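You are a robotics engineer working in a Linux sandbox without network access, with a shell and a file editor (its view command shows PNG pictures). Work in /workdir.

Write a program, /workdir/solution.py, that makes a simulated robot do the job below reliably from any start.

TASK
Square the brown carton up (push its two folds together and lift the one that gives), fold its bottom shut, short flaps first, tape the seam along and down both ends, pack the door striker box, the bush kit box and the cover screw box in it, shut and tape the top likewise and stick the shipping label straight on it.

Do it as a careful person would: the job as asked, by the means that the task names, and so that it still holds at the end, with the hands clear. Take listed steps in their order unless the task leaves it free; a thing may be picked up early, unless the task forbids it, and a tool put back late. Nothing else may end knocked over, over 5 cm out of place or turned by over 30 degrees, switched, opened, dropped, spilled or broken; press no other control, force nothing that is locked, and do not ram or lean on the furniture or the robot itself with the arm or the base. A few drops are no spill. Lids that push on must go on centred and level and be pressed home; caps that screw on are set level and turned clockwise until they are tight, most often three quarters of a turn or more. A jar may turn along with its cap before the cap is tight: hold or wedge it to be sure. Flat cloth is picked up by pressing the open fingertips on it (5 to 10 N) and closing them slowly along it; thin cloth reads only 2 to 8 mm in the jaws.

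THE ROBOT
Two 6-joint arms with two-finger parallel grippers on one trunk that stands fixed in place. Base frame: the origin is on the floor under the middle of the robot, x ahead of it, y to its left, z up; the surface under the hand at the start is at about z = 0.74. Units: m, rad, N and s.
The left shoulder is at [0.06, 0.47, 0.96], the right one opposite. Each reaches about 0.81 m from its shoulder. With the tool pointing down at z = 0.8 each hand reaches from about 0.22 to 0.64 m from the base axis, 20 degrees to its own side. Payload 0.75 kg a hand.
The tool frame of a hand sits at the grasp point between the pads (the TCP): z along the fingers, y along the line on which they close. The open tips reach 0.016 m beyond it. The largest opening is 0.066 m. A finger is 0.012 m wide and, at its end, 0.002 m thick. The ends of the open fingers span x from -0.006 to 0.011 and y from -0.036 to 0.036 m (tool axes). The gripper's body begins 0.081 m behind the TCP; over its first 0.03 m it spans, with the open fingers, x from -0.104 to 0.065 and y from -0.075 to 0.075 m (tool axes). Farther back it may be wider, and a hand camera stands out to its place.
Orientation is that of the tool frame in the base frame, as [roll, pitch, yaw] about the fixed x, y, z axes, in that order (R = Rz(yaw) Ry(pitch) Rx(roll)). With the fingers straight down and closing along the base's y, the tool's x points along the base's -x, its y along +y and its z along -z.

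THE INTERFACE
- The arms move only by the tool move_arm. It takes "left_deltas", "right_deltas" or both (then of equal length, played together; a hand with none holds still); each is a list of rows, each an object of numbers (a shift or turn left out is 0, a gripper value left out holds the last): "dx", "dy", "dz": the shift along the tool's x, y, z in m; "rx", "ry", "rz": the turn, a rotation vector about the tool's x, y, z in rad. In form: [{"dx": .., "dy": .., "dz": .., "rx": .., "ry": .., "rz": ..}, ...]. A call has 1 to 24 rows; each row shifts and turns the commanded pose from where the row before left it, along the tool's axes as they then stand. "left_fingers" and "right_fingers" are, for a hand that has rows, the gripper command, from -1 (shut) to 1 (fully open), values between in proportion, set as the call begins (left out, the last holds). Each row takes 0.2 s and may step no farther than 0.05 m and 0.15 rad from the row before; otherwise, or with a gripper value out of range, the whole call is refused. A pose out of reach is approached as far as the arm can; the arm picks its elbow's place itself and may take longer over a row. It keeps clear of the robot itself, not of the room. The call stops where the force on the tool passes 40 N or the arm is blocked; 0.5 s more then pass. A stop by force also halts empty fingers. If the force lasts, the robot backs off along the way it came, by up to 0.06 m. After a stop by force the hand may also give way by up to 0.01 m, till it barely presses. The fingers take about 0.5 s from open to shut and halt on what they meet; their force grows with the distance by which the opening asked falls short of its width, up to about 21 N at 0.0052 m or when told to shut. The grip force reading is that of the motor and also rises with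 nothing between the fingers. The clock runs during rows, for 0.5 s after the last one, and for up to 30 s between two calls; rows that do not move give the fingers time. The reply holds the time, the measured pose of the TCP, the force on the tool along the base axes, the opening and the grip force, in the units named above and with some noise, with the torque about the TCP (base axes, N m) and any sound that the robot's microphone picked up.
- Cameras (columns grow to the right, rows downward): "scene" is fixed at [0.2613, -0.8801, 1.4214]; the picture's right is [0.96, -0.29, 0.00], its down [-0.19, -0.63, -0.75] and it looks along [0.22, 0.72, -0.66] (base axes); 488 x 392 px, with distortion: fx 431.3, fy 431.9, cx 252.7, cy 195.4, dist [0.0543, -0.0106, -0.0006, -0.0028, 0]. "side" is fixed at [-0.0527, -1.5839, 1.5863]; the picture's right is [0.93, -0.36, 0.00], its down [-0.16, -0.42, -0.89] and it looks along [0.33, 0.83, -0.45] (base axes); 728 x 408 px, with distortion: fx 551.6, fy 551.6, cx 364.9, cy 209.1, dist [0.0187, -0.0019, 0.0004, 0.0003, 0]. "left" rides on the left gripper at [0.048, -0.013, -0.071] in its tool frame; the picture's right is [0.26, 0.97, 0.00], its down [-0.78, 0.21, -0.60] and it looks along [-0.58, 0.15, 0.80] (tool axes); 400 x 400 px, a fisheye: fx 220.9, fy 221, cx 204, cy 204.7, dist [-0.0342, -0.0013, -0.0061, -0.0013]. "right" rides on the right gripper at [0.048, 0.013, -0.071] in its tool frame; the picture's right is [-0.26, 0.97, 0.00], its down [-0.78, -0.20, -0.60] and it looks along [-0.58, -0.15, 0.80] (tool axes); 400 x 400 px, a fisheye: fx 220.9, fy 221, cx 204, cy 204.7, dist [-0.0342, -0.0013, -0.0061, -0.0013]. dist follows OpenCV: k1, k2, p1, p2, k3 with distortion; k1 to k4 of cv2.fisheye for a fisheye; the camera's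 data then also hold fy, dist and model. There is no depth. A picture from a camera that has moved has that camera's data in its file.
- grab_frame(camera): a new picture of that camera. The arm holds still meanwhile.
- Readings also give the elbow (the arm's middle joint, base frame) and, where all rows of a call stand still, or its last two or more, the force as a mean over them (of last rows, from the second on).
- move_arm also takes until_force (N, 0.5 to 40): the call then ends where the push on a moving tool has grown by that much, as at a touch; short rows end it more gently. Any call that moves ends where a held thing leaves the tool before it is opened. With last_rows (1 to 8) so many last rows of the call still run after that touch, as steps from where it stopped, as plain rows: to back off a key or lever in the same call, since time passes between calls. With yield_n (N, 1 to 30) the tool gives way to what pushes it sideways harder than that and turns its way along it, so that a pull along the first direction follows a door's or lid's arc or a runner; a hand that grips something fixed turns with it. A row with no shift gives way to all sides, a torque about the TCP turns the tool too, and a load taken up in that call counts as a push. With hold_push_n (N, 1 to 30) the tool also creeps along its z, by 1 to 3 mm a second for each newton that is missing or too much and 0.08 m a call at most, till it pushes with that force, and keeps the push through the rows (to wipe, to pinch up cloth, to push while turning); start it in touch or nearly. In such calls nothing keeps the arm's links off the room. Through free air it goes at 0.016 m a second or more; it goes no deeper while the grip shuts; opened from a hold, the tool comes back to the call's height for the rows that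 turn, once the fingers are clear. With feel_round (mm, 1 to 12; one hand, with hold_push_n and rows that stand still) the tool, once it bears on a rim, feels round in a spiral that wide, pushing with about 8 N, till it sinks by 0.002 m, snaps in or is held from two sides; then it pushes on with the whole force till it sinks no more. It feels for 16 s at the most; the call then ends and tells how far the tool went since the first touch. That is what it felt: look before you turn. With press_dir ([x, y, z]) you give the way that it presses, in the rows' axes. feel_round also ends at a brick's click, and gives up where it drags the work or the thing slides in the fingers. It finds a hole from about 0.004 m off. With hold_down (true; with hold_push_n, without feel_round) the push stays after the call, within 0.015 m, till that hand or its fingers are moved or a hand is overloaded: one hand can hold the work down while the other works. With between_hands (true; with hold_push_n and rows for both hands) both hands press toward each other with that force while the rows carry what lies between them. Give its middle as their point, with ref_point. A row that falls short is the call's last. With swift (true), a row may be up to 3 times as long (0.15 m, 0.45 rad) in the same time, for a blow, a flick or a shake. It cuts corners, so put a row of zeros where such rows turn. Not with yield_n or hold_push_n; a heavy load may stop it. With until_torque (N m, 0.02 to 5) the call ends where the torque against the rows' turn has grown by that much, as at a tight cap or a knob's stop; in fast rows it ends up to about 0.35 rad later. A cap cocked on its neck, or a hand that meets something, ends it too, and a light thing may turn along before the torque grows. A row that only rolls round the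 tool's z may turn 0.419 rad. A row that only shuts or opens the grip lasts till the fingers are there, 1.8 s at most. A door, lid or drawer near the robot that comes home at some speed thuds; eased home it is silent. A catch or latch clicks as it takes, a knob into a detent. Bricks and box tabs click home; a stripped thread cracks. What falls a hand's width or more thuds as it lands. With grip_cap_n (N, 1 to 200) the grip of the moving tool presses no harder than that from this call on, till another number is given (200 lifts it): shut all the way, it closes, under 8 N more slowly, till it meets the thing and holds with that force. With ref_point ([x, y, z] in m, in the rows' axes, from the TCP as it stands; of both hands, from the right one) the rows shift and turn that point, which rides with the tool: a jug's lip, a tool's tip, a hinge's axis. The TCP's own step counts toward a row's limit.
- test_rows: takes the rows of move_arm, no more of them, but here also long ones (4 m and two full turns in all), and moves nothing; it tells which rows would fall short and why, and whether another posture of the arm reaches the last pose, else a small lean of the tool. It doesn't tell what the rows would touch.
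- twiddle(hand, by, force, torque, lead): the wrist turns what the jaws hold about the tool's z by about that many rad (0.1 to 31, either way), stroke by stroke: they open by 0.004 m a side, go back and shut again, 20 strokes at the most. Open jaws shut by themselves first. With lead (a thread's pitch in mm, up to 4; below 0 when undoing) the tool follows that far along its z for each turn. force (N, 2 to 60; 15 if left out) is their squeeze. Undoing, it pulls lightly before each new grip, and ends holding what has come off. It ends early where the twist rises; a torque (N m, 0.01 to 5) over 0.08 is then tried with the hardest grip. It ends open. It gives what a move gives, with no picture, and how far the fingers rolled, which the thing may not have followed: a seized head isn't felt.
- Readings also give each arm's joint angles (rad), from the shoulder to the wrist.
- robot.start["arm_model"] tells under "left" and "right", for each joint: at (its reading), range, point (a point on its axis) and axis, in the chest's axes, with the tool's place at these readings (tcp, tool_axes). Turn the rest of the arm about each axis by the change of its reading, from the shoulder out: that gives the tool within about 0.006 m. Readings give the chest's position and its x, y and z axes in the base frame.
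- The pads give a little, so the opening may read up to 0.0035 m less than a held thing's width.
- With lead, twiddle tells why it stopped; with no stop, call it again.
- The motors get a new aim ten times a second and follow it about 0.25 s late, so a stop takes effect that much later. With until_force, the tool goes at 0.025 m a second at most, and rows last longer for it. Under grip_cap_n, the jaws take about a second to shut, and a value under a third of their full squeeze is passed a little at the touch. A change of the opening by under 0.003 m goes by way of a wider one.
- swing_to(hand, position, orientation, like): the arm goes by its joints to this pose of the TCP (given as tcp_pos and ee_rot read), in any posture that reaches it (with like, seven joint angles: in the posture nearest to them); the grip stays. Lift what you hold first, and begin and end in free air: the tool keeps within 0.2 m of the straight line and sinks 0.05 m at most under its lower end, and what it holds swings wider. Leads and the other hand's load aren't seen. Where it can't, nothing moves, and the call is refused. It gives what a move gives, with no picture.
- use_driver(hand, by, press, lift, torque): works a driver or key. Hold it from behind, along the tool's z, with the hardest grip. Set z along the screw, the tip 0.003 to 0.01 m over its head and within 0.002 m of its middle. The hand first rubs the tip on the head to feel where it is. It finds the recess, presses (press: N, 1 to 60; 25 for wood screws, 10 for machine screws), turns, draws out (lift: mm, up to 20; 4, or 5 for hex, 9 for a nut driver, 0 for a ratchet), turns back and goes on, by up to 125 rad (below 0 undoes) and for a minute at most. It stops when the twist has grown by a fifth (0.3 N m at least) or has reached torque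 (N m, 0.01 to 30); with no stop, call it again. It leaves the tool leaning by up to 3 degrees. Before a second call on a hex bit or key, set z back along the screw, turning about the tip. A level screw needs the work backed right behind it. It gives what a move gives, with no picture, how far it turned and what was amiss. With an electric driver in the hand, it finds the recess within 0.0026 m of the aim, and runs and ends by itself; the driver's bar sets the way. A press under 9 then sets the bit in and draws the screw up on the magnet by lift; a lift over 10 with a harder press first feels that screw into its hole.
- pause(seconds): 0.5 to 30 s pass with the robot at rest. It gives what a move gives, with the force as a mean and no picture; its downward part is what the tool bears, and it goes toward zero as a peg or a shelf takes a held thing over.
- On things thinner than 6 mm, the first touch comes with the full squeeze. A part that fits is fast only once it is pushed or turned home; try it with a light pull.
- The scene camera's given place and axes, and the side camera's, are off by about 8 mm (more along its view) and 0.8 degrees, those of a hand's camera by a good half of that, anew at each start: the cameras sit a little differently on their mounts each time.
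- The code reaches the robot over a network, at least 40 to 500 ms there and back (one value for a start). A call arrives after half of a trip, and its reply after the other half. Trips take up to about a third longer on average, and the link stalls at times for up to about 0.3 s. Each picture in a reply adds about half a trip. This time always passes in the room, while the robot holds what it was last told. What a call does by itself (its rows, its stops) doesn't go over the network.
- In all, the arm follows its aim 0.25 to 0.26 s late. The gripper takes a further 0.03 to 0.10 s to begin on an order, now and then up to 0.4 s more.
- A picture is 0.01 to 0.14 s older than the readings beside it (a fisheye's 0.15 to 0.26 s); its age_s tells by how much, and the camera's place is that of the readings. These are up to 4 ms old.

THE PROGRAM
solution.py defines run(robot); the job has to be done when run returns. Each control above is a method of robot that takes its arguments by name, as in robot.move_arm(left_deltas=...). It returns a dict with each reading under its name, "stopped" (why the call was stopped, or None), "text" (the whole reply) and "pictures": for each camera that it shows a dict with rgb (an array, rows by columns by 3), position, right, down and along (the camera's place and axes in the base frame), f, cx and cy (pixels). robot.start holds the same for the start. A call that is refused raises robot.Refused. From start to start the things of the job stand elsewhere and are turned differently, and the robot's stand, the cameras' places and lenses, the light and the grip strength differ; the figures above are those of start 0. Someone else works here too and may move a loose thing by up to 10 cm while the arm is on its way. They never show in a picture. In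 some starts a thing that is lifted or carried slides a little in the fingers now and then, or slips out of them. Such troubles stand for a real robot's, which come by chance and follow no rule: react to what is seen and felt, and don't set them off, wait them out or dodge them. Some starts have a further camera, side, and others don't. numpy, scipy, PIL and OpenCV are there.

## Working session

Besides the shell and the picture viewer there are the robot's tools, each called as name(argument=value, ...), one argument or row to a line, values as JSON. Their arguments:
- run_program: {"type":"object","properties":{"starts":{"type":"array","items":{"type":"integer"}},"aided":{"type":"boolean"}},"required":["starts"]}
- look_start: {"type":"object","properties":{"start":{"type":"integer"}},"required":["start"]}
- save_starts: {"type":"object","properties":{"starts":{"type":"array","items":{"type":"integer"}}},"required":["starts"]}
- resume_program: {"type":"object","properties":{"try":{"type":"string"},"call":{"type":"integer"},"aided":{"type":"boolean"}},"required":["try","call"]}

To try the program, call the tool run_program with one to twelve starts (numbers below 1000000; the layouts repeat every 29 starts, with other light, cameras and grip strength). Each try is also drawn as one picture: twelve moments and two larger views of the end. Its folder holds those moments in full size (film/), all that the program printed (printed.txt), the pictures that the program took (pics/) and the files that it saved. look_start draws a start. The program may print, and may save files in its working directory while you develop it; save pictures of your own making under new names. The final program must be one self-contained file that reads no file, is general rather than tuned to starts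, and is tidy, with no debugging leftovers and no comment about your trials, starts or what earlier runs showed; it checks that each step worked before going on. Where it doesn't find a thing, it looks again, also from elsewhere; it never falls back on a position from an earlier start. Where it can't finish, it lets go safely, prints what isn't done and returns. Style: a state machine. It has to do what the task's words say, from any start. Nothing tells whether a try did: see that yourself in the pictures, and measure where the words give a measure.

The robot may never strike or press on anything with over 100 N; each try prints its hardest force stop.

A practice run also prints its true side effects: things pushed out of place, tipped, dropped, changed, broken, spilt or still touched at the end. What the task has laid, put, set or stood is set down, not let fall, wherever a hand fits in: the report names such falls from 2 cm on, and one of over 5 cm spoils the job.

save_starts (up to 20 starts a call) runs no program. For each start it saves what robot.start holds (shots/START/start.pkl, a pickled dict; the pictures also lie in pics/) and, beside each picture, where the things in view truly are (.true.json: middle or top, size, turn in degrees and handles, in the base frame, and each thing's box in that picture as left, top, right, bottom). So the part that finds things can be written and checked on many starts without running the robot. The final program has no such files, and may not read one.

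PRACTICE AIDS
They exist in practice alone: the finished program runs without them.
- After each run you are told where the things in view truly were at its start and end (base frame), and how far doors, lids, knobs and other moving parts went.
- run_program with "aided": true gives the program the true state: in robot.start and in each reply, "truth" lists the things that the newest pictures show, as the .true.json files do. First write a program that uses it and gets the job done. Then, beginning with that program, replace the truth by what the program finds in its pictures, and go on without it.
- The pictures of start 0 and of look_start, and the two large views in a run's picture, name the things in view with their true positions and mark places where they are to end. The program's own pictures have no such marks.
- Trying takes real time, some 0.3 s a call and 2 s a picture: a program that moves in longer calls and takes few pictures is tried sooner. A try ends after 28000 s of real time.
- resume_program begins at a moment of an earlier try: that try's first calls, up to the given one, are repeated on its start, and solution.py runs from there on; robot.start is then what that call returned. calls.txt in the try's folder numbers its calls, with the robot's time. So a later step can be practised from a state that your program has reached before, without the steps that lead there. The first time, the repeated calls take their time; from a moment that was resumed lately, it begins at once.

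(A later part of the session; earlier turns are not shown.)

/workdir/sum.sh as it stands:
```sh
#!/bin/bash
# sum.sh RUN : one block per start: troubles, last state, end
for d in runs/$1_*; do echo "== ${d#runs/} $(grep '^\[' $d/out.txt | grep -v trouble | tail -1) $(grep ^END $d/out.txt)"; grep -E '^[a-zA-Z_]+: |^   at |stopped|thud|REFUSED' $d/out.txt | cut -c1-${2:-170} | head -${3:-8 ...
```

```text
truly, parts that move: brown carton back wall turns from 90 (shut) to 0 (open) degrees: 178 at the start, 51.2 to 178 on the way, 92.2 at the end; brown carton left wall turns from 90 (shut) to 0 (open) degrees: 2 at the start, 2 to 128.8 on the way, 87.8 at the end; brown carton back bottom flap turns from 90 (shut) to 0 (open) degrees: 0 at the start, -1.5 to 90.3 on the way, 90 at the end; brown carton front bottom flap turns from 90 (shut) to 0 (open) degrees: 0 at the start, -1.5 to 90.3 on the way, 90 at the end; brown carton left bottom flap turns from 90 (shut) to 0 (open) degrees: 0 at the start, 0 to 126.5 on the way, 89.7 at the end; brown carton back top flap turns from 90 (shut) to 0 (open) degrees: 0 at the start, -0.9 to 90.3 on the way, 89.7 at the end; brown carton front top flap turns from 90 (shut) to 0 (open) degrees: 0 at the start, -0.7 to 90.3 on the way, 90.3 at the end; brown carton left top flap turns from 90 (shut) to 0 (open) degrees: 0 at the start, 0 to 125.4 on the way, 90 at the end

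start 170: the program ran to its end; ended at 1145 s after 680 calls; force stops 0; side effects: none; picture: runs/110_start170/film.png
truly, at the start (base frame, m): brown carton middle [0.428, -0.164, 0.742], turned -103.0 degrees; door striker box middle [0.328, 0.068, 0.761], turned -147.0 degrees; brown carton inside top [0.385, -0.154, 0.818], turned -103.0 degrees; bush kit box middle [0.397, 0.194, 0.758], turned 42.0 degrees; cover screw box middle [0.505, 0.289, 0.755], turned 134.0 degrees; shipping label middle [0.505, 0.102, 0.815], turned -105.0 degrees; label feeder middle [0.536, 0.093, 0.777], turned -105.0 degrees; brown carton front bottom flap middle [0.342, -0.144, 0.742], turned to 0.0 degrees (shut 90.0, open 0.0); brown carton left bottom flap middle [0.353, -0.111, 0.748], turned to 0.0 degrees (shut 90.0, open 0.0); brown carton back bottom flap middle [0.308, -0.29, 0.751], turned to 0.0 degrees (shut 90.0, open 0.0); brown carton back wall middle [0.395, -0.31, 0.751], turned to 178.0 degrees (shut 90.0, open 0.0); brown carton left wall middle [0.436, -0.13, 0.748], turned to 2.0 degrees (shut 90.0, open 0.0); brown carton right bottom flap middle [0.304, -0.325, 0.744], turned to -0.0 degrees (shut 90.0, open 0.0); brown carton right wall middle [0.387, -0.344, 0.744], turned to 2.0 degrees (shut 90.0, open 0.0); brown carton front top flap middle [0.515, -0.184, 0.742], turned to 0.0 degrees (shut 90.0, open 0.0); brown carton left top flap middle [0.519, -0.149, 0.748], turned to 0.0 degrees (shut 90.0, open 0.0)
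truly, at the end (base frame, m): brown carton middle [0.426, -0.047, 0.792], turned -57.0 degrees; door striker box middle [0.407, -0.138, 0.768], turned -146.0 degrees; brown carton inside top [0.361, -0.089, 0.748], turned -57.0 degrees; bush kit box middle [0.356, -0.023, 0.765], turned 33.0 degrees; cover screw box middle [0.386, -0.076, 0.758], turned 34.0 degrees; shipping label middle [0.396, -0.067, 0.845], turned -148.0 degrees; brown carton right top flap middle [0.402, -0.154, 0.839], turned to 90.0 degrees (shut 90.0, open 0.0); brown carton back top flap middle [0.332, -0.115, 0.843], turned to 89.8 degrees (shut 90.0, open 0.0); brown carton back wall middle [0.3, -0.136, 0.792], turned to 92.5 degrees (shut 90.0, open 0.0); brown carton right wall middle [0.424, -0.185, 0.792], turned to 87.5 degrees (shut 90.0, open 0.0); brown carton front top flap middle [0.394, -0.068, 0.843], turned to 90.3 degrees (shut 90.0, open 0.0); red tape gun middle [0.488, -0.517, 0.769], turned 11.0 degrees
truly, parts that move: brown carton front bottom flap turns from 90 (shut) to 0 (open) degrees: 0 at the start, -0.1 to 90.3 on the way, 90 at the end; brown carton left bottom flap turns from 90 (shut) to 0 (open) degrees: 0 at the start, 0 to 127.1 on the way, 89.7 at the end; brown carton back bottom flap turns from 90 (shut) to 0 (open) degrees: 0 at the start, -0.1 to 90.3 on the way, 90 at the end; brown carton back wall turns from 90 (shut) to 0 (open) degrees: 178 at the start, 51.9 to 178 on the way, 92.5 at the end; brown carton left wall turns from 90 (shut) to 0 (open) degrees: 2 at the start, 2 to 128.1 on the way, 87.5 at the end; brown carton right bottom flap turns from 90 (shut) to 0 (open) degrees: -0 at the start, -0 to 126.9 on the way, 89.7 at the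 end; brown carton right wall turns from 90 (shut) to 0 (open) degrees: 2 at the start, 2 to 128.1 on the way, 87.5 at the end; brown carton front top flap turns from 90 (shut) to 0 (open) degrees: 0 at the start, 0 to 90.3 on the way, 90.3 at the end

start 156: the program ran to its end; ended at 1062 s after 637 calls; force stops 0; side effects: none; picture: runs/110_start156/film.png
truly, at the start (base frame, m): brown carton middle [0.409, -0.079, 0.742], turned -70.0 degrees; door striker box middle [0.31, 0.185, 0.761], turned 47.0 degrees; brown carton inside top [0.367, -0.094, 0.818], turned -70.0 degrees; bush kit box middle [0.455, 0.248, 0.758], turned 18.0 degrees; cover screw box middle [0.507, 0.339, 0.755], turned -70.0 degrees; shipping label middle [0.615, 0.209, 0.815], turned -101.0 degrees; brown carton left bottom flap middle [0.317, -0.075, 0.748], turned to 0.0 degrees (shut 90.0, open 0.0); brown carton front bottom flap middle [0.325, -0.109, 0.742], turned to 0.0 degrees (shut 90.0, open 0.0); brown carton left wall middle [0.396, -0.046, 0.748], turned to 2.0 degrees (shut 90.0, open 0.0); brown carton back bottom flap middle [0.378, -0.25, 0.751], turned to 0.0 degrees (shut 90.0, open 0.0); brown carton left top flap middle [0.476, -0.016, 0.748], turned to 0.0 degrees (shut 90.0, open 0.0); label feeder middle [0.647, 0.202, 0.777], turned -101.0 degrees; brown carton back wall middle [0.461, -0.219, 0.751], turned to 178.0 degrees (shut 90.0, open 0.0); brown carton front top flap middle [0.492, -0.048, 0.742], turned to 0.0 degrees (shut 90.0, open 0.0); brown carton right bottom flap middle [0.393, -0.282, 0.744], turned to -0.0 degrees (shut 90.0, open 0.0); brown carton right wall middle [0.473, -0.252, 0.744], turned to 2.0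 degrees (shut 90.0, open 0.0)
truly, at the end (base frame, m): brown carton middle [0.431, -0.048, 0.792], turned -57.0 degrees; door striker box middle [0.414, -0.141, 0.768], turned 32.0 degrees; brown carton inside top [0.367, -0.089, 0.748], turned -57.0 degrees; bush kit box middle [0.36, -0.021, 0.765], turned 36.0 degrees; cover screw box middle [0.392, -0.076, 0.758], turned -147.0 degrees; shipping label middle [0.4, -0.069, 0.845], turned -148.0 degrees
truly, parts that move: brown carton left bottom flap turns from 90 (shut) to 0 (open) degrees: 0 at the start, 0 to 126.7 on the way, 89.7 at the end; brown carton front bottom flap turns from 90 (shut) to 0 (open) degrees: 0 at the start, -0.2 to 90.3 on the way, 90 at the end; brown carton left wall turns from 90 (shut) to 0 (open) degrees: 2 at the start, 2 to 129.1 on the way, 87.8 at the end; brown carton back bottom flap turns from 90 (shut) to 0 (open) degrees: 0 at the start, -0.2 to 90.3 on the way, 90 at the end; brown carton left top flap turns from 90 (shut) to 0 (open) degrees: 0 at the start, 0 to 124.9 on the way, 90 at the end; brown carton back wall turns from 90 (shut) to 0 (open) degrees: 178 at the start, 50.9 to 178 on the way, 92.2 at the end; brown carton front top flap turns from 90 (shut) to 0 (open) degrees: 0 at the start, 0 to 90.3 on the way, 90.3 at the end; brown carton right bottom flap turns from 90 (shut) to 0 (open) degrees: -0 at the start, -0 to 127.4 on the way, 89.7 at the end

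start 157: the program ran to its end; ended at 1294 s after 826 calls; force stops 0; side effects: none; picture: runs/110_start157/film.png
truly, at the start (base frame, m): brown carton middle [0.451, -0.221, 0.742], turned -90.0 degrees; door striker box middle [0.48, 0.009, 0.761], turned -90.0 degrees; brown carton inside top [0.406, -0.22, 0.818], turned -90.0 degrees; bush kit box middle [0.62, 0.137, 0.758], turned 177.0 degrees; cover screw box middle [0.379, 0.147, 0.755], turned 135.0 degrees; shipping label middle [0.59, 0.011, 0.815], turned -96.0 degrees; brown carton left bottom flap middle [0.366, -0.185, 0.748], turned to 0.0 degrees (shut 90.0, open 0.0); brown carton front bottom flap middle [0.362, -0.22, 0.742], turned to 0.0 degrees (shut 90.0, open 0.0); brown carton left wall middle [0.451, -0.186, 0.748], turned to 2.0 degrees (shut 90.0, open 0.0); brown carton back bottom flap middle [0.361, -0.37, 0.751], turned to 0.0 degrees (shut 90.0, open 0.0); label feeder middle [0.622, 0.007, 0.777], turned -96.0 degrees; brown carton left top flap middle [0.536, -0.186, 0.748], turned to 0.0 degrees (shut 90.0, open 0.0); brown carton back wall middle [0.45, -0.371, 0.751], turned to 178.0 degrees (shut 90.0, open 0.0); brown carton right bottom flap middle [0.365, -0.405, 0.744], turned to -0.0 degrees (shut 90.0, open 0.0); brown carton front top flap middle [0.54, -0.221, 0.742], turned to 0.0 degrees (shut 90.0, open 0.0); brown carton right wall middle [0.45, -0.406, 0.744], turned to 2.0 degrees (shut 90.0, open 0.0)
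truly, at the end (base frame, m): brown carton middle [0.362, -0.143, 0.866], turned -44.0 degrees; door striker box middle [0.489, 0.156, 0.761], turned -89.0 degrees; brown carton inside top [0.415, -0.088, 0.911], turned -44.0 degrees; bush kit box middle [0.596, 0.152, 0.758], turned 103.0 degrees; cover screw box middle [0.389, 0.234, 0.755], turned -90.0 degrees; shipping label middle [0.59, 0.011, 0.815], turned -96.0 degrees; brown carton front bottom flap middle [0.388, -0.116, 0.918], turned to 89.0 degrees (shut 90.0, open 0.0); brown carton right bottom flap middle [0.472, -0.141, 0.913], turned to 89.7 degrees (shut 90.0, open 0.0); brown carton right wall middle [0.498, -0.168, 0.866], turned to 87.4 degrees (shut 90.0, open 0.0); brown carton left bottom flap middle [0.363, -0.04, 0.913], turned to 89.7 degrees (shut 90.0, open 0.0); brown carton back bottom flap middle [0.447, -0.065, 0.917], turned to 90.0 degrees (shut 90.0, open 0.0); brown carton front top flap middle [0.362, -0.143, 0.778], turned to 1.2 degrees (shut 90.0, open 0.0)
truly, parts that move: brown carton left bottom flap turns from 90 (shut) to 0 (open) degrees: 0 at the start, 0 to 127.1 on the way, 89.7 at the end; brown carton front bottom flap turns from 90 (shut) to 0 (open) degrees: 0 at the start, 0 to 90.2 on the way, 89 at the end; brown carton left wall turns from 90 (shut) to 0 (open) degrees: 2 at the start, 2 to 130.1 on the way, 87.4 at the end; brown carton back bottom flap turns from 90 (shut) to 0 (open) degrees: 0 at the start, -0.4 to 90.3 on the way, 90 at the end; brown carton left top flap turns from 90 (shut) to 0 (open) degrees: 0 at the start, 0 to 0 on the way, 0 at the end; brown carton back wall turns from 90 (shut) to 0 (open) degrees: 178 at the start, 49.9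 to 178 on the way, 92.6 at the end; brown carton right bottom flap turns from 90 (shut) to 0 (open) degrees: -0 at the start, -0 to 126.7 on the way, 89.7 at the end; brown carton front top flap turns from 90 (shut) to 0 (open) degrees: 0 at the start, -0.7 to 1.7 on the way, 1.2 at the end

start 171: the program ran to its end; ended at 1441 s after 921 calls; force stops 0; side effects: none; picture: runs/110_start171/film.png
truly, at the start (base frame, m): door striker box middle [0.311, 0.192, 0.761], turned -82.0 degrees; brown carton inside top [0.394, -0.108, 0.818], turned -95.0 degrees; bush kit box middle [0.511, 0.098, 0.758], turned -88.0 degrees; cover screw box middle [0.437, 0.116, 0.755], turned 19.0 degrees; shipping label middle [0.588, 0.13, 0.815], turned -90.0 degrees; brown carton back bottom flap middle [0.337, -0.253, 0.751], turned to 0.0 degrees (shut 90.0, open 0.0); brown carton front bottom flap middle [0.35, -0.104, 0.742], turned to 0.0 degrees (shut 90.0, open 0.0); brown carton left bottom flap middle [0.357, -0.069, 0.748], turned to 0.0 degrees (shut 90.0, open 0.0); brown carton right bottom flap middle [0.338, -0.289, 0.744], turned to -0.0 degrees (shut 90.0, open 0.0); brown carton back wall middle [0.426, -0.261, 0.751], turned to 178.0 degrees (shut 90.0, open 0.0); brown carton left wall middle [0.441, -0.077, 0.748], turned to 2.0 degrees (shut 90.0, open 0.0); brown carton right wall middle [0.422, -0.296, 0.744], turned to 2.0 degrees (shut 90.0, open 0.0); label feeder middle [0.621, 0.13, 0.777], turned -90.0 degrees; brown carton back top flap middle [0.514, -0.269, 0.751], turned to 0.0 degrees (shut 90.0, open 0.0); brown carton left top flap middle [0.526, -0.084, 0.748], turned to 0.0 degrees (shut 90.0, open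 0.0); brown carton front top flap middle [0.527, -0.119, 0.742], turned to 0.0 degrees (shut 90.0, open 0.0)
truly, at the end (base frame, m): brown carton middle [0.305, -0.133, 0.792], turned 121.0 degrees; shipping label middle [0.402, -0.07, 0.845], turned -151.0 degrees
truly, parts that move: brown carton back bottom flap turns from 90 (shut) to 0 (open) degrees: 0 at the start, 0 to 90.3 on the way, 90 at the end; brown carton front bottom flap turns from 90 (shut) to 0 (open) degrees: 0 at the start, -0.2 to 90.3 on the way, 90 at the end; brown carton left bottom flap turns from 90 (shut) to 0 (open) degrees: 0 at the start, 0 to 126.2 on the way, 89.7 at the end; brown carton right bottom flap turns from 90 (shut) to 0 (open) degrees: -0 at the start, -0 to 126.8 on the way, 89.7 at the end; brown carton back wall turns from 90 (shut) to 0 (open) degrees: 178 at the start, 51.8 to 178 on the way, 90.5 at the end; brown carton left wall turns from 90 (shut) to 0 (open) degrees: 2 at the start, 2 to 128.2 on the way, 89.5 at the end; brown carton right wall turns from 90 (shut) to 0 (open) degrees: 2 at the start, 2 to 128.2 on the way, 89.5 at the end; brown carton back top flap turns from 90 (shut) to 0 (open) degrees: 0 at the start, -1 to 90.3 on the way, 90 at the end

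start 150: the program ran to its end; ended at 1313 s after 881 calls; force stops 0; side effects: none; picture: runs/110_start150/film.png
truly, at the start (base frame, m): brown carton middle [0.409, -0.189, 0.742], turned -38.0 degrees; door striker box middle [0.411, 0.091, 0.761], turned 72.0 degrees; brown carton inside top [0.382, -0.224, 0.818], turned -38.0 degrees; bush kit box middle [0.529, -0.011, 0.758], turned 60.0 degrees; cover screw box middle [0.308, 0.203, 0.755], turned -159.0 degrees; shipping label middle [0.61, 0.164, 0.815], turned -61.0 degrees; brown carton back bottom flap middle [0.473, -0.351, 0.751], turned to 0.0 degrees (shut 90.0, open 0.0); brown carton front bottom flap middle [0.355, -0.259, 0.742], turned to 0.0 degrees (shut 90.0, open 0.0); brown carton left bottom flap middle [0.329, -0.234, 0.748], turned to 0.0 degrees (shut 90.0, open 0.0); brown carton back wall middle [0.527, -0.281, 0.751], turned to 178.0 degrees (shut 90.0, open 0.0); brown carton left wall middle [0.382, -0.167, 0.748], turned to 2.0 degrees (shut 90.0, open 0.0); brown carton back top flap middle [0.582, -0.211, 0.751], turned to 0.0 degrees (shut 90.0, open 0.0); brown carton front top flap middle [0.464, -0.119, 0.742], turned to 0.0 degrees (shut 90.0, open 0.0); brown carton left top flap middle [0.434, -0.1, 0.748], turned to 0.0 degrees (shut 90.0, open 0.0); brown carton right top flap middle [0.607, -0.236, 0.744], turned to -0.0 degrees (shut 90.0, open 0.0); red tape gun middle [0.484, -0.516, 0.769], turned 10.0 degrees
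truly, at the end (base frame, m): brown carton middle [0.326, -0.119, 0.792], turned 121.0 degrees; shipping label middle [0.426, -0.056, 0.845], turned -149.0 degrees; brown carton left top flap middle [0.428, -0.142, 0.839], turned to 89.9 degrees (shut 90.0, open 0.0); brown carton front top flap middle [0.359, -0.099, 0.843], turned to 89.9 degrees (shut 90.0, open 0.0); brown carton left wall middle [0.449, -0.174, 0.792], turned to 88.4 degrees (shut 90.0, open 0.0); red tape gun middle [0.481, -0.513, 0.769], turned 10.0 degrees
truly, parts that move: brown carton back bottom flap turns from 90 (shut) to 0 (open) degrees: 0 at the start, 0 to 90.3 on the way, 90 at the end; brown carton front bottom flap turns from 90 (shut) to 0 (open) degrees: 0 at the start, 0 to 90.3 on the way, 90 at the end; brown carton left bottom flap turns from 90 (shut) to 0 (open) degrees: 0 at the start, 0 to 126.8 on the way, 89.7 at the end; brown carton back wall turns from 90 (shut) to 0 (open) degrees: 178 at the start, 50.8 to 178 on the way, 91.6 at the end; brown carton left wall turns from 90 (shut) to 0 (open) degrees: 2 at the start, 2 to 129.2 on the way, 88.4 at the end; brown carton back top flap turns from 90 (shut) to 0 (open) degrees: 0 at the start, -0.4 to 90.3 on the way, 90.2 at the end; brown carton front top flap turns from 90 (shut) to 0 (open) degrees: 0 at the start, -0.4 to 90.3 on the way, 89.9 at the end; brown carton left top flap turns from 90 (shut) to 0 (open) degrees: 0 at the start, 0 to 125.4 on the way, 89.9 at the end
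```

```bash
cd /workdir; ./sum.sh 110
```

```text
== 110_start122 [38] press_label #685 t1042 r1176 END t1074 r1209 left: 0
make_room: the fingers missed the door striker box
   at Trouble [('make_room', 129), ('park', 201), ('pick', 239)]
== 110_start123 [46] press_label #896 t1446 r1618 END t1480 r1647 left: 0
check_tape: the tape has a gap
   at Trouble [('check_tape', 744)]
== 110_start126 [34] press_label #618 t969 r1113 END t1000 r1149 left: 0
== 110_start143 [44] press_label #781 t1193 r1346 END t1225 r1376 left: 0
check_tape: the tape has a gap
   at Trouble [('check_tape', 744)]
== 110_start150 [44] press_label #856 t1279 r1432 END t1313 r1458 left: 0
check_tape: the tape has a gap
   at Trouble [('check_tape', 744)]
== 110_start156 [34] press_label #614 t1030 r1147 END t1062 r1183 left: 0
== 110_start157 [66] give_up #819 t1280 r1530 END t1294 r1538 left: 7
  #111 L207 l(480,208,858)e(9,-61,67)F(-5,3,-1)g0.0 stopped in row 7 (left hand): the held thing left the tool; the commanded pose is now the measured one
make_room: the left arm was stopped on its way
   at Trouble [('make_room', 129), ('park', 202), ('set_down', 207)]
check_tape: the tape has a gap
   at Trouble [('check_tape', 744)]
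check_tape: the tape has a gap
   at Trouble [('check_tape', 744)]
check_tape: the work is out of reach
== 110_start170 [36] press_label #656 t1112 r1264 END t1145 r1293 left: 0
== 110_start171 [50] press_label #898 t1408 r1543 END t1441 r1571 left: 0
tape_near_end: the tape does not take on the carton
   at Trouble [('tape_near_end', 643)]
check_tape: the tape has a gap
   at Trouble [('check_tape', 744)]
== 110_start172 [38] press_label #685 t1261 r1293 END t1302 r1320 left: 0
== 110_start68 [65] recover #876 t1306 r1505 END t1306 r1506 left: 3
check_tape: the tape has a gap
   at Trouble [('check_tape', 744)]
check_tape: the work is out of reach
   at Trouble [('check_tape', 742), ('turn_round', 756), ('clamp_along', 425)]
take_gun: the work is out of reach
   at Trouble [('take_gun', 600), ('enter', -889), ('entries', -897)]
check_tape: the work is out of reach
   at Trouble [('check_tape', 736), ('bring_to_station', 416), ('shift_carton', 420)]
== 110_start92 [41] press_label #734 t1221 r1294 END t1258 r1327 left: 0
  #416 L803 l(362,-42,1001)e(107,302,-33)F(-3,1,-1)g0.0 stopped in row 8 (left hand): the held thing left the tool; the commanded pose is now the measured one
pack: the left arm was stopped on its way
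   at Trouble [('pack', 803), ('travel', -910), ('run_way', -920)]
```

```bash
cd /workdir; ls; wc -l src/[a-i]_*.py; echo; cat runs/110_start68/out.txt | tail -80
```

```text
cal.pkl
camerr.py
dry.py
dry1.txt
ed.py
exp.py
exp_far.py
exp_flip.py
exp_putback.py
exp_stroke.py
exp_stroke2.py
exp_tape.py
far.py
hook.py
last.sh
lint.py
mk.py
mont.py
moved.py
near.py
near2.py
old
out.sh
peek.py
pics
pv.py
resume.pkl
runs
shots
solution.py
src
start0
sum.sh
tapes.py
tlog.py
truth.pkl
v
   249 src/a_kin.py
   136 src/b_move.py
    72 src/c_cam.py
   192 src/d_room.py
    97 src/e_shapes.py
   325 src/f_see.py
   200 src/g_look.py
   261 src/h_poses.py
   966 src/i_job.py
  2498 total

[45] right_gun #764 t1185 r1391
   fallen 0 0.77 [0.93] [ 572. -549.   77.]
   fallen 1 0.55 [0.35] [ 566. -548.   96.]
   fallen 2 0.73 [0.38] [ 568. -548.   87.]
   fallen 3 0.54 [0.41] [ 559. -541.   63.]
   fallen 4 0.7 [0.28] [ 555. -498.  -63.]
   fallen 5 0.69 [0.3] [ 567. -552.   91.]
   fallen 0 0.79 [0.93] [ 572. -549.   77.]
   fallen 1 0.61 [0.32] [ 566. -548.   97.]
   fallen 2 0.77 [0.39] [ 568. -548.   87.]
   fallen 3 0.61 [0.4] [ 559. -540.   63.]
   fallen 4 0.59 [0.33] [ 556. -525.   43.]
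   fallen 5 0.72 [0.28] [ 568. -551.   91.]
[46] check_tape #770 t1194 r1402
  #779 carton True (387,-85) -60.2 op89 (90,90,90,90) | T yaw30 tilt90 btf=89.7 ftf=90.2 ltf=89.9 lw=87.7 rtf=89.9 rw=87.7
check_tape: the work is out of reach
   at Trouble [('check_tape', 736), ('bring_to_station', 416), ('shift_carton', 420)]
  #786 T yaw30 tilt90 btf=89.7 ftf=90.2 ltf=89.9 lw=87.7 rtf=89.9 rw=87.7
[47] trouble #786
[48] recover #786 t1212 r1420
[49] take_gun #791 t1218 r1425
take_gun: the work is out of reach
   at Trouble [('take_gun', 600), ('enter', -889), ('entries', -897)]
  #798 T yaw30 tilt90 btf=89.7 ftf=90.2 ltf=89.9 lw=87.7 rtf=89.9 rw=87.7
[50] trouble #798
[51] recover #798 t1222 r1431
[52] right_gun #803 t1228 r1435
   fallen 0 0.77 [0.89] [ 572. -549.   77.]
   fallen 1 0.55 [0.34] [ 566. -548.   96.]
   fallen 2 0.73 [0.36] [ 568. -548.   87.]
   fallen 3 0.54 [0.4] [ 559. -540.   63.]
   fallen 4 0.69 [0.35] [ 562. -495.  -65.]
   fallen 5 0.68 [0.31] [ 569. -551.   90.]
   fallen 0 0.79 [0.89] [ 572. -549.   77.]
   fallen 1 0.61 [0.35] [ 566. -548.   96.]
   fallen 2 0.76 [0.36] [ 569. -548.   87.]
   fallen 3 0.61 [0.39] [ 559. -540.   63.]
   fallen 4 0.59 [0.38] [ 555. -527.   44.]
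   fallen 5 0.72 [0.32] [ 568. -552.   91.]
[53] check_tape #809 t1236 r1443
  #818 carton True (386,-84) -60.1 op89 (90,90,90,90) | T yaw30 tilt90 btf=89.7 ftf=90.2 ltf=89.9 lw=87.7 rtf=89.9 rw=87.7
check_tape: the work is out of reach
   at Trouble [('check_tape', 736), ('bring_to_station', 416), ('shift_carton', 420)]
  #825 T yaw30 tilt90 btf=89.7 ftf=90.2 ltf=89.9 lw=87.7 rtf=89.9 rw=87.7
[54] trouble #825
[55] recover #825 t1254 r1461
[56] take_gun #830 t1260 r1465
take_gun: the work is out of reach
   at Trouble [('take_gun', 600), ('enter', -889), ('entries', -897)]
  #837 T yaw30 tilt90 btf=89.7 ftf=90.2 ltf=89.9 lw=87.7 rtf=89.9 rw=87.7
[57] trouble #837
[58] recover #837 t1264 r1470
[59] right_gun #842 t1270 r1473
   fallen 0 0.77 [0.88] [ 572. -549.   77.]
   fallen 1 0.55 [0.35] [ 566. -548.   96.]
   fallen 2 0.73 [0.37] [ 569. -549.   87.]
   fallen 3 0.54 [0.4] [ 560. -541.   63.]
   fallen 4 0.69 [0.28] [ 563. -494.  -68.]
   fallen 5 0.69 [0.32] [ 568. -552.   91.]
   fallen 0 0.79 [0.89] [ 572. -549.   77.]
   fallen 1 0.61 [0.32] [ 566. -548.   96.]
   fallen 2 0.76 [0.4] [ 569. -549.   87.]
   fallen 3 0.61 [0.37] [ 559. -541.   63.]
   fallen 4 0.59 [0.41] [ 556. -525.   42.]
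   fallen 5 0.72 [0.31] [ 569. -552.   90.]
[60] check_tape #848 t1278 r1483
  #857 carton True (386,-84) -60.0 op89 (90,90,90,90) | T yaw30 tilt90 btf=89.7 ftf=90.2 ltf=89.9 lw=87.7 rtf=89.9 rw=87.7
check_tape: the work is out of reach
   at Trouble [('check_tape', 736), ('bring_to_station', 416), ('shift_carton', 420)]
  #864 T yaw30 tilt90 btf=89.7 ftf=90.2 ltf=89.9 lw=87.7 rtf=89.9 rw=87.7
[61] trouble #864
[62] recover #864 t1296 r1497
[63] take_gun #869 t1302 r1500
take_gun: the work is out of reach
   at Trouble [('take_gun', 600), ('enter', -889), ('entries', -897)]
  #876 T yaw30 tilt90 btf=89.7 ftf=90.2 ltf=89.9 lw=87.7 rtf=89.9 rw=87.7
[64] trouble #876
[65] recover #876 t1306 r1505
  #878 T yaw30 tilt90 btf=89.7 ftf=90.2 ltf=89.9 lw=87.7 rtf=89.9 rw=87.7
END t1306 r1506 left: 3
```

```bash
cd /workdir; sed -n 1,330p src/i_job.py
```

```text
# ---------------------------------------------------------------- the job

SLOTS = dict(zip(BOXES, (-0.063, 0.062, 0.0)))
SHUT = (90, 90, 90, 90)
GOALS = ('square the carton up', 'tape the bottom', *(f'pack the {name}' for name in BOXES), 'tape the top',
         'put the tape gun back', 'stick the label on')


class Job(Lookout):
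    """The state machine. Each state checks its own result and returns the next state, or raises Trouble."""

    def __init__(self, robot):
        super().__init__(robot)
        self.both = self.left, self.right
        self.goals, self.packed, self.visits, self.setbacks = list(GOALS), [], Counter(), Counter()
        self.standing_place = self.packing_place = self.label_grip = self.box_in_hand = self.failed = None
        self.gun_home = self.gun_grip = self.tipping_place = None
        self.gun_lifted, self.flaps_stuck, self.slides = False, False, 0

    @property
    def top(self):
        return self.places[CARTON] + Z * (self.middle + UPRIGHT)

    def each(self, path, *args):
        return {hand: path(hand, *args) for hand in self.both}

    def cost(self, paths, touching=(), gap=OPEN):
        return sum(self.entry(hand, poses, touching, gap)[1] for hand, poses in paths.items())

    @contextmanager
    def supposing(self, changes):
        """Lets a plan be made for a room in which some things stand elsewhere."""
        room, self.room = self.room, Room({**self.room, **changes})
        try:
            yield
        finally:
            self.room = room

    # ------------------------------------------------------------ getting ready

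    def survey(self):
        self.choose_rest(View(self.robot.start['pictures']['scene']))
        self.room['unseen'] = [Block(on_bench(0.6, 0, 0), (0.72, 3, 0.08)), Block(on_bench(0.85, -0.2, 0), (0.4, 0.8, 0.24))]
        self.grip({hand: OPEN for hand in self.both})
        self.search(FLAT_CARTON, spot_flat)
        self.learn_arms()
        views = [self.picture(camera) for camera in self.fixed]
        for camera, view in zip(self.fixed, views):
            view.pose = self.mounts[camera] = mounting(view, self.places[FLAT_CARTON])
        for name in ('leaflet', GUN, 'label', *BOXES):
            self.search(name, self.spotter(name), views)
        self.margin = 0.025
        for name in (GUN, 'label', *BOXES):
            self.sight(name)
        del self.room['unseen']
        with self.supposing({name: [] for name in (FLAT_CARTON, *BOXES)}):
            self.standing_place, self.packing_place = self.choose_standing_place(), self.choose_packing_place()
        return self.make_room

    def choose_standing_place(self):
        def cost(place):
            holds = {hand: [standing_hold(hand, place, 135), standing_hold(hand, place, 90, out=0.035)] for hand in self.both}
            return self.cost(holds, gap=0) + 500 * max(0, 0.025 - self.room.space(Block(place, OVERBENT))) + 50 * norm(place.p - STATION.p)

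        return min((Pose(STATION.p - vec(x, y, 0)) for x in (0, 0.015, 0.03) for y in (0, 0.03, 0.06, 0.09)), key=cost)

    def choose_packing_place(self):
        def cost(place):
            if self.room.space(bulk(CARTON, place)[0]) < 0.02:
                return np.inf
            total = self.cost(self.each(turning_over, STATION, place, self.turning_height(place))) \
                + self.cost(self.each(shifting, place, STATION, UPRIGHT, 0))
            for name, y in SLOTS.items():
                down = slot(place, self.sizes[name], packing_grips(self.sizes[name])[0], y)
                total += self.cost({self.left: [down + Z * 0.2, down]}) + 100 * max(0, self.left.stretch(down + Z * 0.2) - 0.95)
            return total + 30 * place.apart(STATION)[0] + 3 * place.apart(STATION)[1]

        return min((on_bench(x, y, h) for x in (0.31, 0.34) for y in (-0.05, -0.03, 0) for h in turns(-16, 9, 8)), key=cost)

    def turning_height(self, place):
        swept = Block(place @ Pose(X * 0.03), (0.24, 0.26, 0.1))
        return 0.165 if self.room.space(swept, but=[CARTON, FLAT_CARTON]) > 0 else 0.23

    def squaring(self, hand, place):
        ready = lying_hold(hand, place, 2, out=0.012)
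        return [ready + Z * 0.06, ready, *(lying_hold(hand, place, a) for a in (2, 30, 72)),
                *standing_up(hand, place, self.standing_place)]

    def can_square(self, place, space):
        with self.supposing({name: [] for name in (FLAT_CARTON, *BOXES)}):
            return abs(place.yaw + np.pi / 2) < 16 * DEG and 0.345 < place.p[0] < 0.47 \
                and self.room.space(bulk(FLAT_CARTON, place)[0]) > space and self.cost(self.each(self.squaring, place), ['bench'], 0) < 16

    def choose_squaring_place(self):
        """The place nearest to the flat carton's own where it can be squared up."""
        now = self.places[FLAT_CARTON]
        if self.can_square(now, 0.008) and self.can_square(now - Y * 0.005, 0):
            return now
        options = [on_bench(x, y, yaw) for x in (0.38, 0.41, 0.44) for y in np.arange(-0.22, -0.02, 0.015) for yaw in turns(-100, -79, 10)]
        options.sort(key=lambda place: place.apart(now)[0] + 0.1 * place.apart(now)[1] + 0.25 * abs(place.yaw + np.pi / 2))
        for slack, place in product((0.015, 0.005), options):
            if all(self.can_square(place + d * slack, 0.015) for d in (-Y, X, Y * 0.5)):
                return place
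        raise Trouble('there is no room to square the carton up')

    def sliding_way(self, start, goal):
        """Places by which the flat carton slides to a goal past the things that stay."""
        centre = Pose(X * HALF_WIDE)
        far, turn = (start @ centre).apart(goal @ centre)
        way, count = [start], int(max(far / 0.02, turn / (8 * DEG))) + 1
        for left in range(count, 1, -1):
            wish = (way[-1] @ centre).toward(goal @ centre, 1 / left) @ centre.inv
            way.append(max((wish + vec(x, y, 0) for x, y in product((-0.02, -0.01, 0, 0.01, 0.02), repeat=2)),
                           key=lambda place: 5 * min(self.room.space(bulk(FLAT_CARTON, place)[0], [FLAT_CARTON, *BOXES]), 0.015)
                           + 5 * min((place @ centre).p[0], 0.36) - place.apart(wish)[0]))
        return way + [goal]

    def make_room(self):
        """Takes the boxes out of the way of the carton and the hands, then slides the flat carton into place."""
        start, goal = self.places[FLAT_CARTON], self.choose_squaring_place()
        way = self.sliding_way(start, goal)
        blocks = [bulk(FLAT_CARTON, place)[0] for place in way] + [Block(self.standing_place, OVERBENT), Block(STATION, (0.2, 0.33, 0.1))]
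        blocks += [Block(STATION.toward(self.packing_place, s), (0.2, 0.29, 0.1)) for s in (0.5, 1)]
        arms = [self.shape(hand, hand.solve(lying_hold(hand, goal, a, out=0.012)), 0) for hand in self.both for a in (2, 72)]
        zone = np.vstack([*map(Block.footprint, blocks), *arms])
        in_the_way = [name for name in BOXES if self.room[name][0].distance(zone) < 0.008]
        if self.park(in_the_way + [name for name in self.awkward_boxes() if name not in in_the_way], zone):
            return self.make_room
        if in_the_way:
            raise Trouble(f'the {in_the_way[0]} cannot be put aside')
        if goal is start:
            return self.square_up
        self.slide(way)
        return self.make_room

    def best_grip(self, hand, name, place, grips):
        """The grip that suits a box at a place best: (cost, grip)."""
        def cost(grip):
            path = [place @ grip + Z * 0.06, place @ grip]
            return self.cost({hand: path}, ['bench', name], self.jaws(name)) + 60 * max(0, hand.stretch(path[0]) - 0.95) \
                + 10 * abs(grip.R[0, 1]) + 40 * abs(grip(TIP)[0]) + 2 * grip.R[2, 2]

        return min(((cost(grip), grip) for grip in grips(self.sizes[name])), key=first)

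    def jaws(self, name):
        return min(OPEN, self.sizes[name][1] + 0.022)

    def packable(self, name, place, gone=()):
        with self.supposing({**{n: [] for n in (FLAT_CARTON, name, *gone)}, CARTON: [Block(self.packing_place, (0.18, 0.25, 0.18))]}):
            return self.best_grip(self.left, name, place, packing_grips)[0] < 2.5

    def awkward_boxes(self):
        """The boxes that the left hand could not pack from where they stand, in whatever order."""
        gone = list(self.packed)
        for name in (*BOXES, *BOXES):
            if name not in gone and self.packable(name, self.places[name], gone):
                gone.append(name)
        return [name for name in BOXES if name not in gone]

    def parking_places(self, name, zone):
        def space(place):
            block = Block(place, self.sizes[name] + (0, 0.02, 0))
            ground = block.footprint()
            return min(block.distance(zone), self.room.space(block, [name]), ground[:, 0].min() - 0.235, 0.42 - ground[:, 1].max())

        options = [on_bench(x, y, yaw) for x in np.arange(0.3, 0.59, 0.02) for y in np.arange(0.1, 0.37, 0.02) for yaw in turns(-90, 1, 45)]
        spaces = [(space(place), place) for place in options]
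        spaces.sort(key=lambda s: s[1].apart(self.places[name])[0] - 10 * min(s[0], 0.04))
        free = [place for room, place in spaces if room > 0.01]
        yield from (place for place in free if self.packable(name, place, BOXES))
        if self.room[name][0].distance(zone) < 0.008:
            yield from free

    def passing_places(self, name, _zone):
        """Free places, on the bench or on the flat carton, from which the left hand can take a box over."""
        flat = self.places[FLAT_CARTON]
        for yaw, y, x in product((-20, 20, 55, 90), np.arange(0.06, -0.21, -0.03), (0.36, 0.32, 0.4, 0.44, 0.52)):
            place = on_bench(x, y, yaw * DEG)
            if flat and (np.abs(flat.inv(place.p) - X * HALF_WIDE) < (0.155, 0.095, 1)).all():
                place += Z * 0.011
            elif self.room.space(Block(place, self.sizes[name]), [name]) < 0.02:
                continue
            if max(norm(place.p - hand.shoulder) for hand in self.both) < 0.72 \
                    and self.best_grip(self.left, name, place, fetching_grips)[0] < 6:
                yield place

    def park(self, names, zone):
        """Moves one of some boxes to a better place; False if none can be moved.
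        One that only the right hand reaches is passed over first, one that is hemmed in is shoved free."""
        hemmed_in = list(names)
        for hand, places in ((self.left, self.parking_places), (self.right, self.passing_places)):
            plans = [(*self.best_grip(hand, name, self.places[name], fetching_grips), name) for name in hemmed_in]
            for _, grip, name in sorted((plan for plan in plans if plan[0] < np.inf), key=first):
                if hand is self.left:
                    hemmed_in.remove(name)
                held = aligned(grip)
                for goal in (place @ Pose(R=rz(turn)) for place in places(name, zone) for turn in (0, np.pi)):
                    if self.cost({hand: [goal @ held + Z * 0.07, goal @ held]}, ['bench', FLAT_CARTON, name], self.jaws(name)) < 3:
                        self.pick(hand, name, lambda size: [grip])
                        self.set_down(hand, name, goal, held)
                        return True
        return any(self.shove_free(name) for name in hemmed_in)

    def set_down(self, hand, name, goal, grip):
        self.enter({hand: [goal @ grip + Z * 0.07, goal @ grip]}, ['bench', FLAT_CARTON])
        self.go({hand: [goal @ grip + Z * 0.015, (goal @ grip).pushing(-2 * Z)]}, 0.08)
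        self.release(hand, self.jaws(name))
        self.note(name, goal)
        self.go({hand: goal @ grip + Z * 0.06})

    def shove_free(self, name):
        """Shoves or drags a box to where there is more room; False if it cannot be done."""
        def space(place):
            block = Block(place, self.sizes[name])
            return min(self.room.space(block, [name]), 0.025) + min(self.room['label'][0].distance(block.footprint()), 0.08) \
                - 0.2 * norm(place.p - STATION.p - Y * 0.2)

        def gain(end):
            return space(end) - now

        now = space(self.sight(name))
        return self.push(name, chain(self.shoving_plans(name, np.zeros(3), self.sizes[name] / 2, gain), self.dragging_plans(name, gain)))

    def pick(self, hand, name, grips):
        """Takes a box after a last look from close by, and returns the hand's pose in the box's frame."""
        for place in self.approaches(hand, name):
            cost, grip = self.best_grip(hand, name, place, grips)
            if cost == np.inf:
                raise Trouble(f'the {name} cannot be gripped where it is')
            self.enter({hand: [place @ grip + Z * 0.06, place @ grip]}, ['bench', name], {hand: OPEN})
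        place, size = self.places[name], self.sizes[name]
        self.go({hand: place @ grip + Z * 0.03}, grips={hand: self.jaws(name)})
        self.settle(hand)
        self.go({hand: place @ grip}, 0.06)
        self.grip({hand: 0})
        if abs(hand.gap - size[1] + 0.001) > 0.005:
            raise Trouble(f'the fingers missed the {name}')
        grip = aligned(grip)
        ends = [vec(s * (size[0] - size[1]) / 2, 0, size[2] / 2) for s in (-1, 1)]
        hand.carry(balls(grip.inv, rod(*ends, size[1] * 0.55, 3)), (0.15, grip.inv(0, 0, 0)))
        self.room[name], self.box_in_hand = [], (hand, name, place, grip)
        overhang = 0.006 - self.room['label'][1].distance(Block(place, size).footprint())
        clear = hand.aim + Z * 0.004 - self.places['label'].R @ X * 1.5 * max(overhang, 0)
        self.go({hand: [clear, clear + Z * 0.056]})
        return grip

    def release(self, hand, gap):
        hand.push, self.box_in_hand = np.zeros(3), None
        hand.carry()
        self.grip({hand: gap})

    def push_plan(self, hand, name, places, spot, inward, force):
        """The best way for a hand to go along with a spot on a thing's edge: (cost, path)."""
        if max(norm(place(spot) - hand.shoulder) for place in places) < 0.79:
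            for dip, roll in LOW_AIMS:
                path = edge_push(hand, places, spot, inward, dip, roll, force)
                if path and max(map(hand.stretch, path)) < 0.985:
                    cost = self.cost({hand: path}, ['bench', name], 0)
                    if cost < 4:
                        return cost, path
        return np.inf, None

    def clamping_plans(self, way, force):
        """Ways to take the flat carton along between two hands on opposite edges, as far as they reach."""
        grips = [(axis, a, b) for axis, span in ((0, 0.09), (1, 0.15)) for a in np.arange(-span, span + 0.01, 0.03)
                 for b in (a, a - 0.06, a + 0.06) if abs(b) < span + 0.01]
        for count in range(len(way), 1, -2):
            places, options = way[:count], []
            for (axis, a, b), sign in product(grips, (1, -1)):
                out, along = np.eye(3)[axis] * sign, np.eye(3)[1 - axis]
                edge = out * (FLAT_HALF - 0.003)
                spots = X * HALF_WIDE + edge + along * a, X * HALF_WIDE - edge + along * b
                in_slot = axis and min(abs(abs(a) - 0.035), abs(abs(b) - 0.035)) < 0.015
                if not in_slot and all(place(spots[0])[1] > place(spots[1])[1] - 0.03 for place in places):
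                    far = max(norm(place(spot) - hand.shoulder) for place in places for hand, spot in zip(self.both, spots))
                    options.append((max(far, 0.7) + 0.2 * abs(a - b) + 0.1 * abs(a + b) + 0.02 * axis, spots, out))
            for _, spots, out in sorted(options, key=first)[:12]:
                paths = {hand: self.push_plan(hand, FLAT_CARTON, places, spot, out * hand.sign, force)[1]
                         for hand, spot in zip(self.both, spots)}
                if all(paths.values()):
                    yield paths, places[-1]

    def shoving_plans(self, name, middle, half, gain):
        """Ways to shove a thing straight ahead with one hand, those that gain most first."""
        place, options = self.places[name], []
        room = min(self.room.space(Block(place @ Pose(middle), half * 2), [name]), 0.008)
        for quarter, slant, far in product(turns(0, 360, 90), turns(-24, 25, 12), (0.06, 0.04, 0.02)):
            inward, ahead = rz(quarter) @ X, rz(quarter + slant) @ X
            end = place @ Pose(ahead * far)
            if gain(end) > 0.005 and self.room.space(Block(end @ Pose(middle), half * 2), [name]) >= room - 0.001:
                spot = middle - ahead * abs(half @ inward) / np.cos(slant)
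                options.append((0.02 * abs(slant) - gain(end), end, spot, inward))
        for (_, end, spot, inward), hand in product(sorted(options, key=first), self.both):
            path = self.push_plan(hand, name, [place, end], spot, inward, 0.5)[1]
            if path:
                yield {hand: path}, end

    def dragging_plans(self, name, gain):
        """Ways to drag a box by its top, those that gain most first."""
        place, size = self.places[name], self.sizes[name]
        ends = (place + rz(turn) @ X * far for turn in turns(0, 360, 45) for far in (0.04, 0.02))
        ends = [end for end in ends if gain(end) > 0.005 and self.room.space(Block(end, size), [name]) > 0.003]
        for end, hand, (dip, roll) in product(sorted(ends, key=gain)[:-5:-1], self.both, LOW_AIMS):
            path = top_drag(hand, place(Z * size), end(Z * size), dip, roll)
            if max(map(hand.stretch, path)) < 0.985 and self.cost({hand: path}, ['bench', name], 0) < 4:
                yield {hand: path}, end

    def push(self, name, plans):
        """Carries out the first of some plans to push a thing; False if there is none."""
        paths, end = next(plans, (None, None))
        if paths is None:
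            return False
        self.enter(paths, ['bench', name], {hand: 0 for hand in paths})
        self.go({hand: path[1] + Z * 0.006 for hand, path in paths.items()}, 0.08)
        self.settle(*paths)
        self.go({hand: path[1:] for hand, path in paths.items()}, 0.05)
        self.note(name, end)
        self.grip({hand: OPEN for hand in paths})
        self.sight(name)
        return True

    def slide(self, way):
        """Slides the flat carton along a way; where two hands cannot take it, one shoves it toward them.
        Each time that it has to be done again, the hands squeeze a little harder."""
        middle = X * HALF_WIDE
        handy = STATION.p + vec(0.04, -0.04, 0)

        def gain(end):
```

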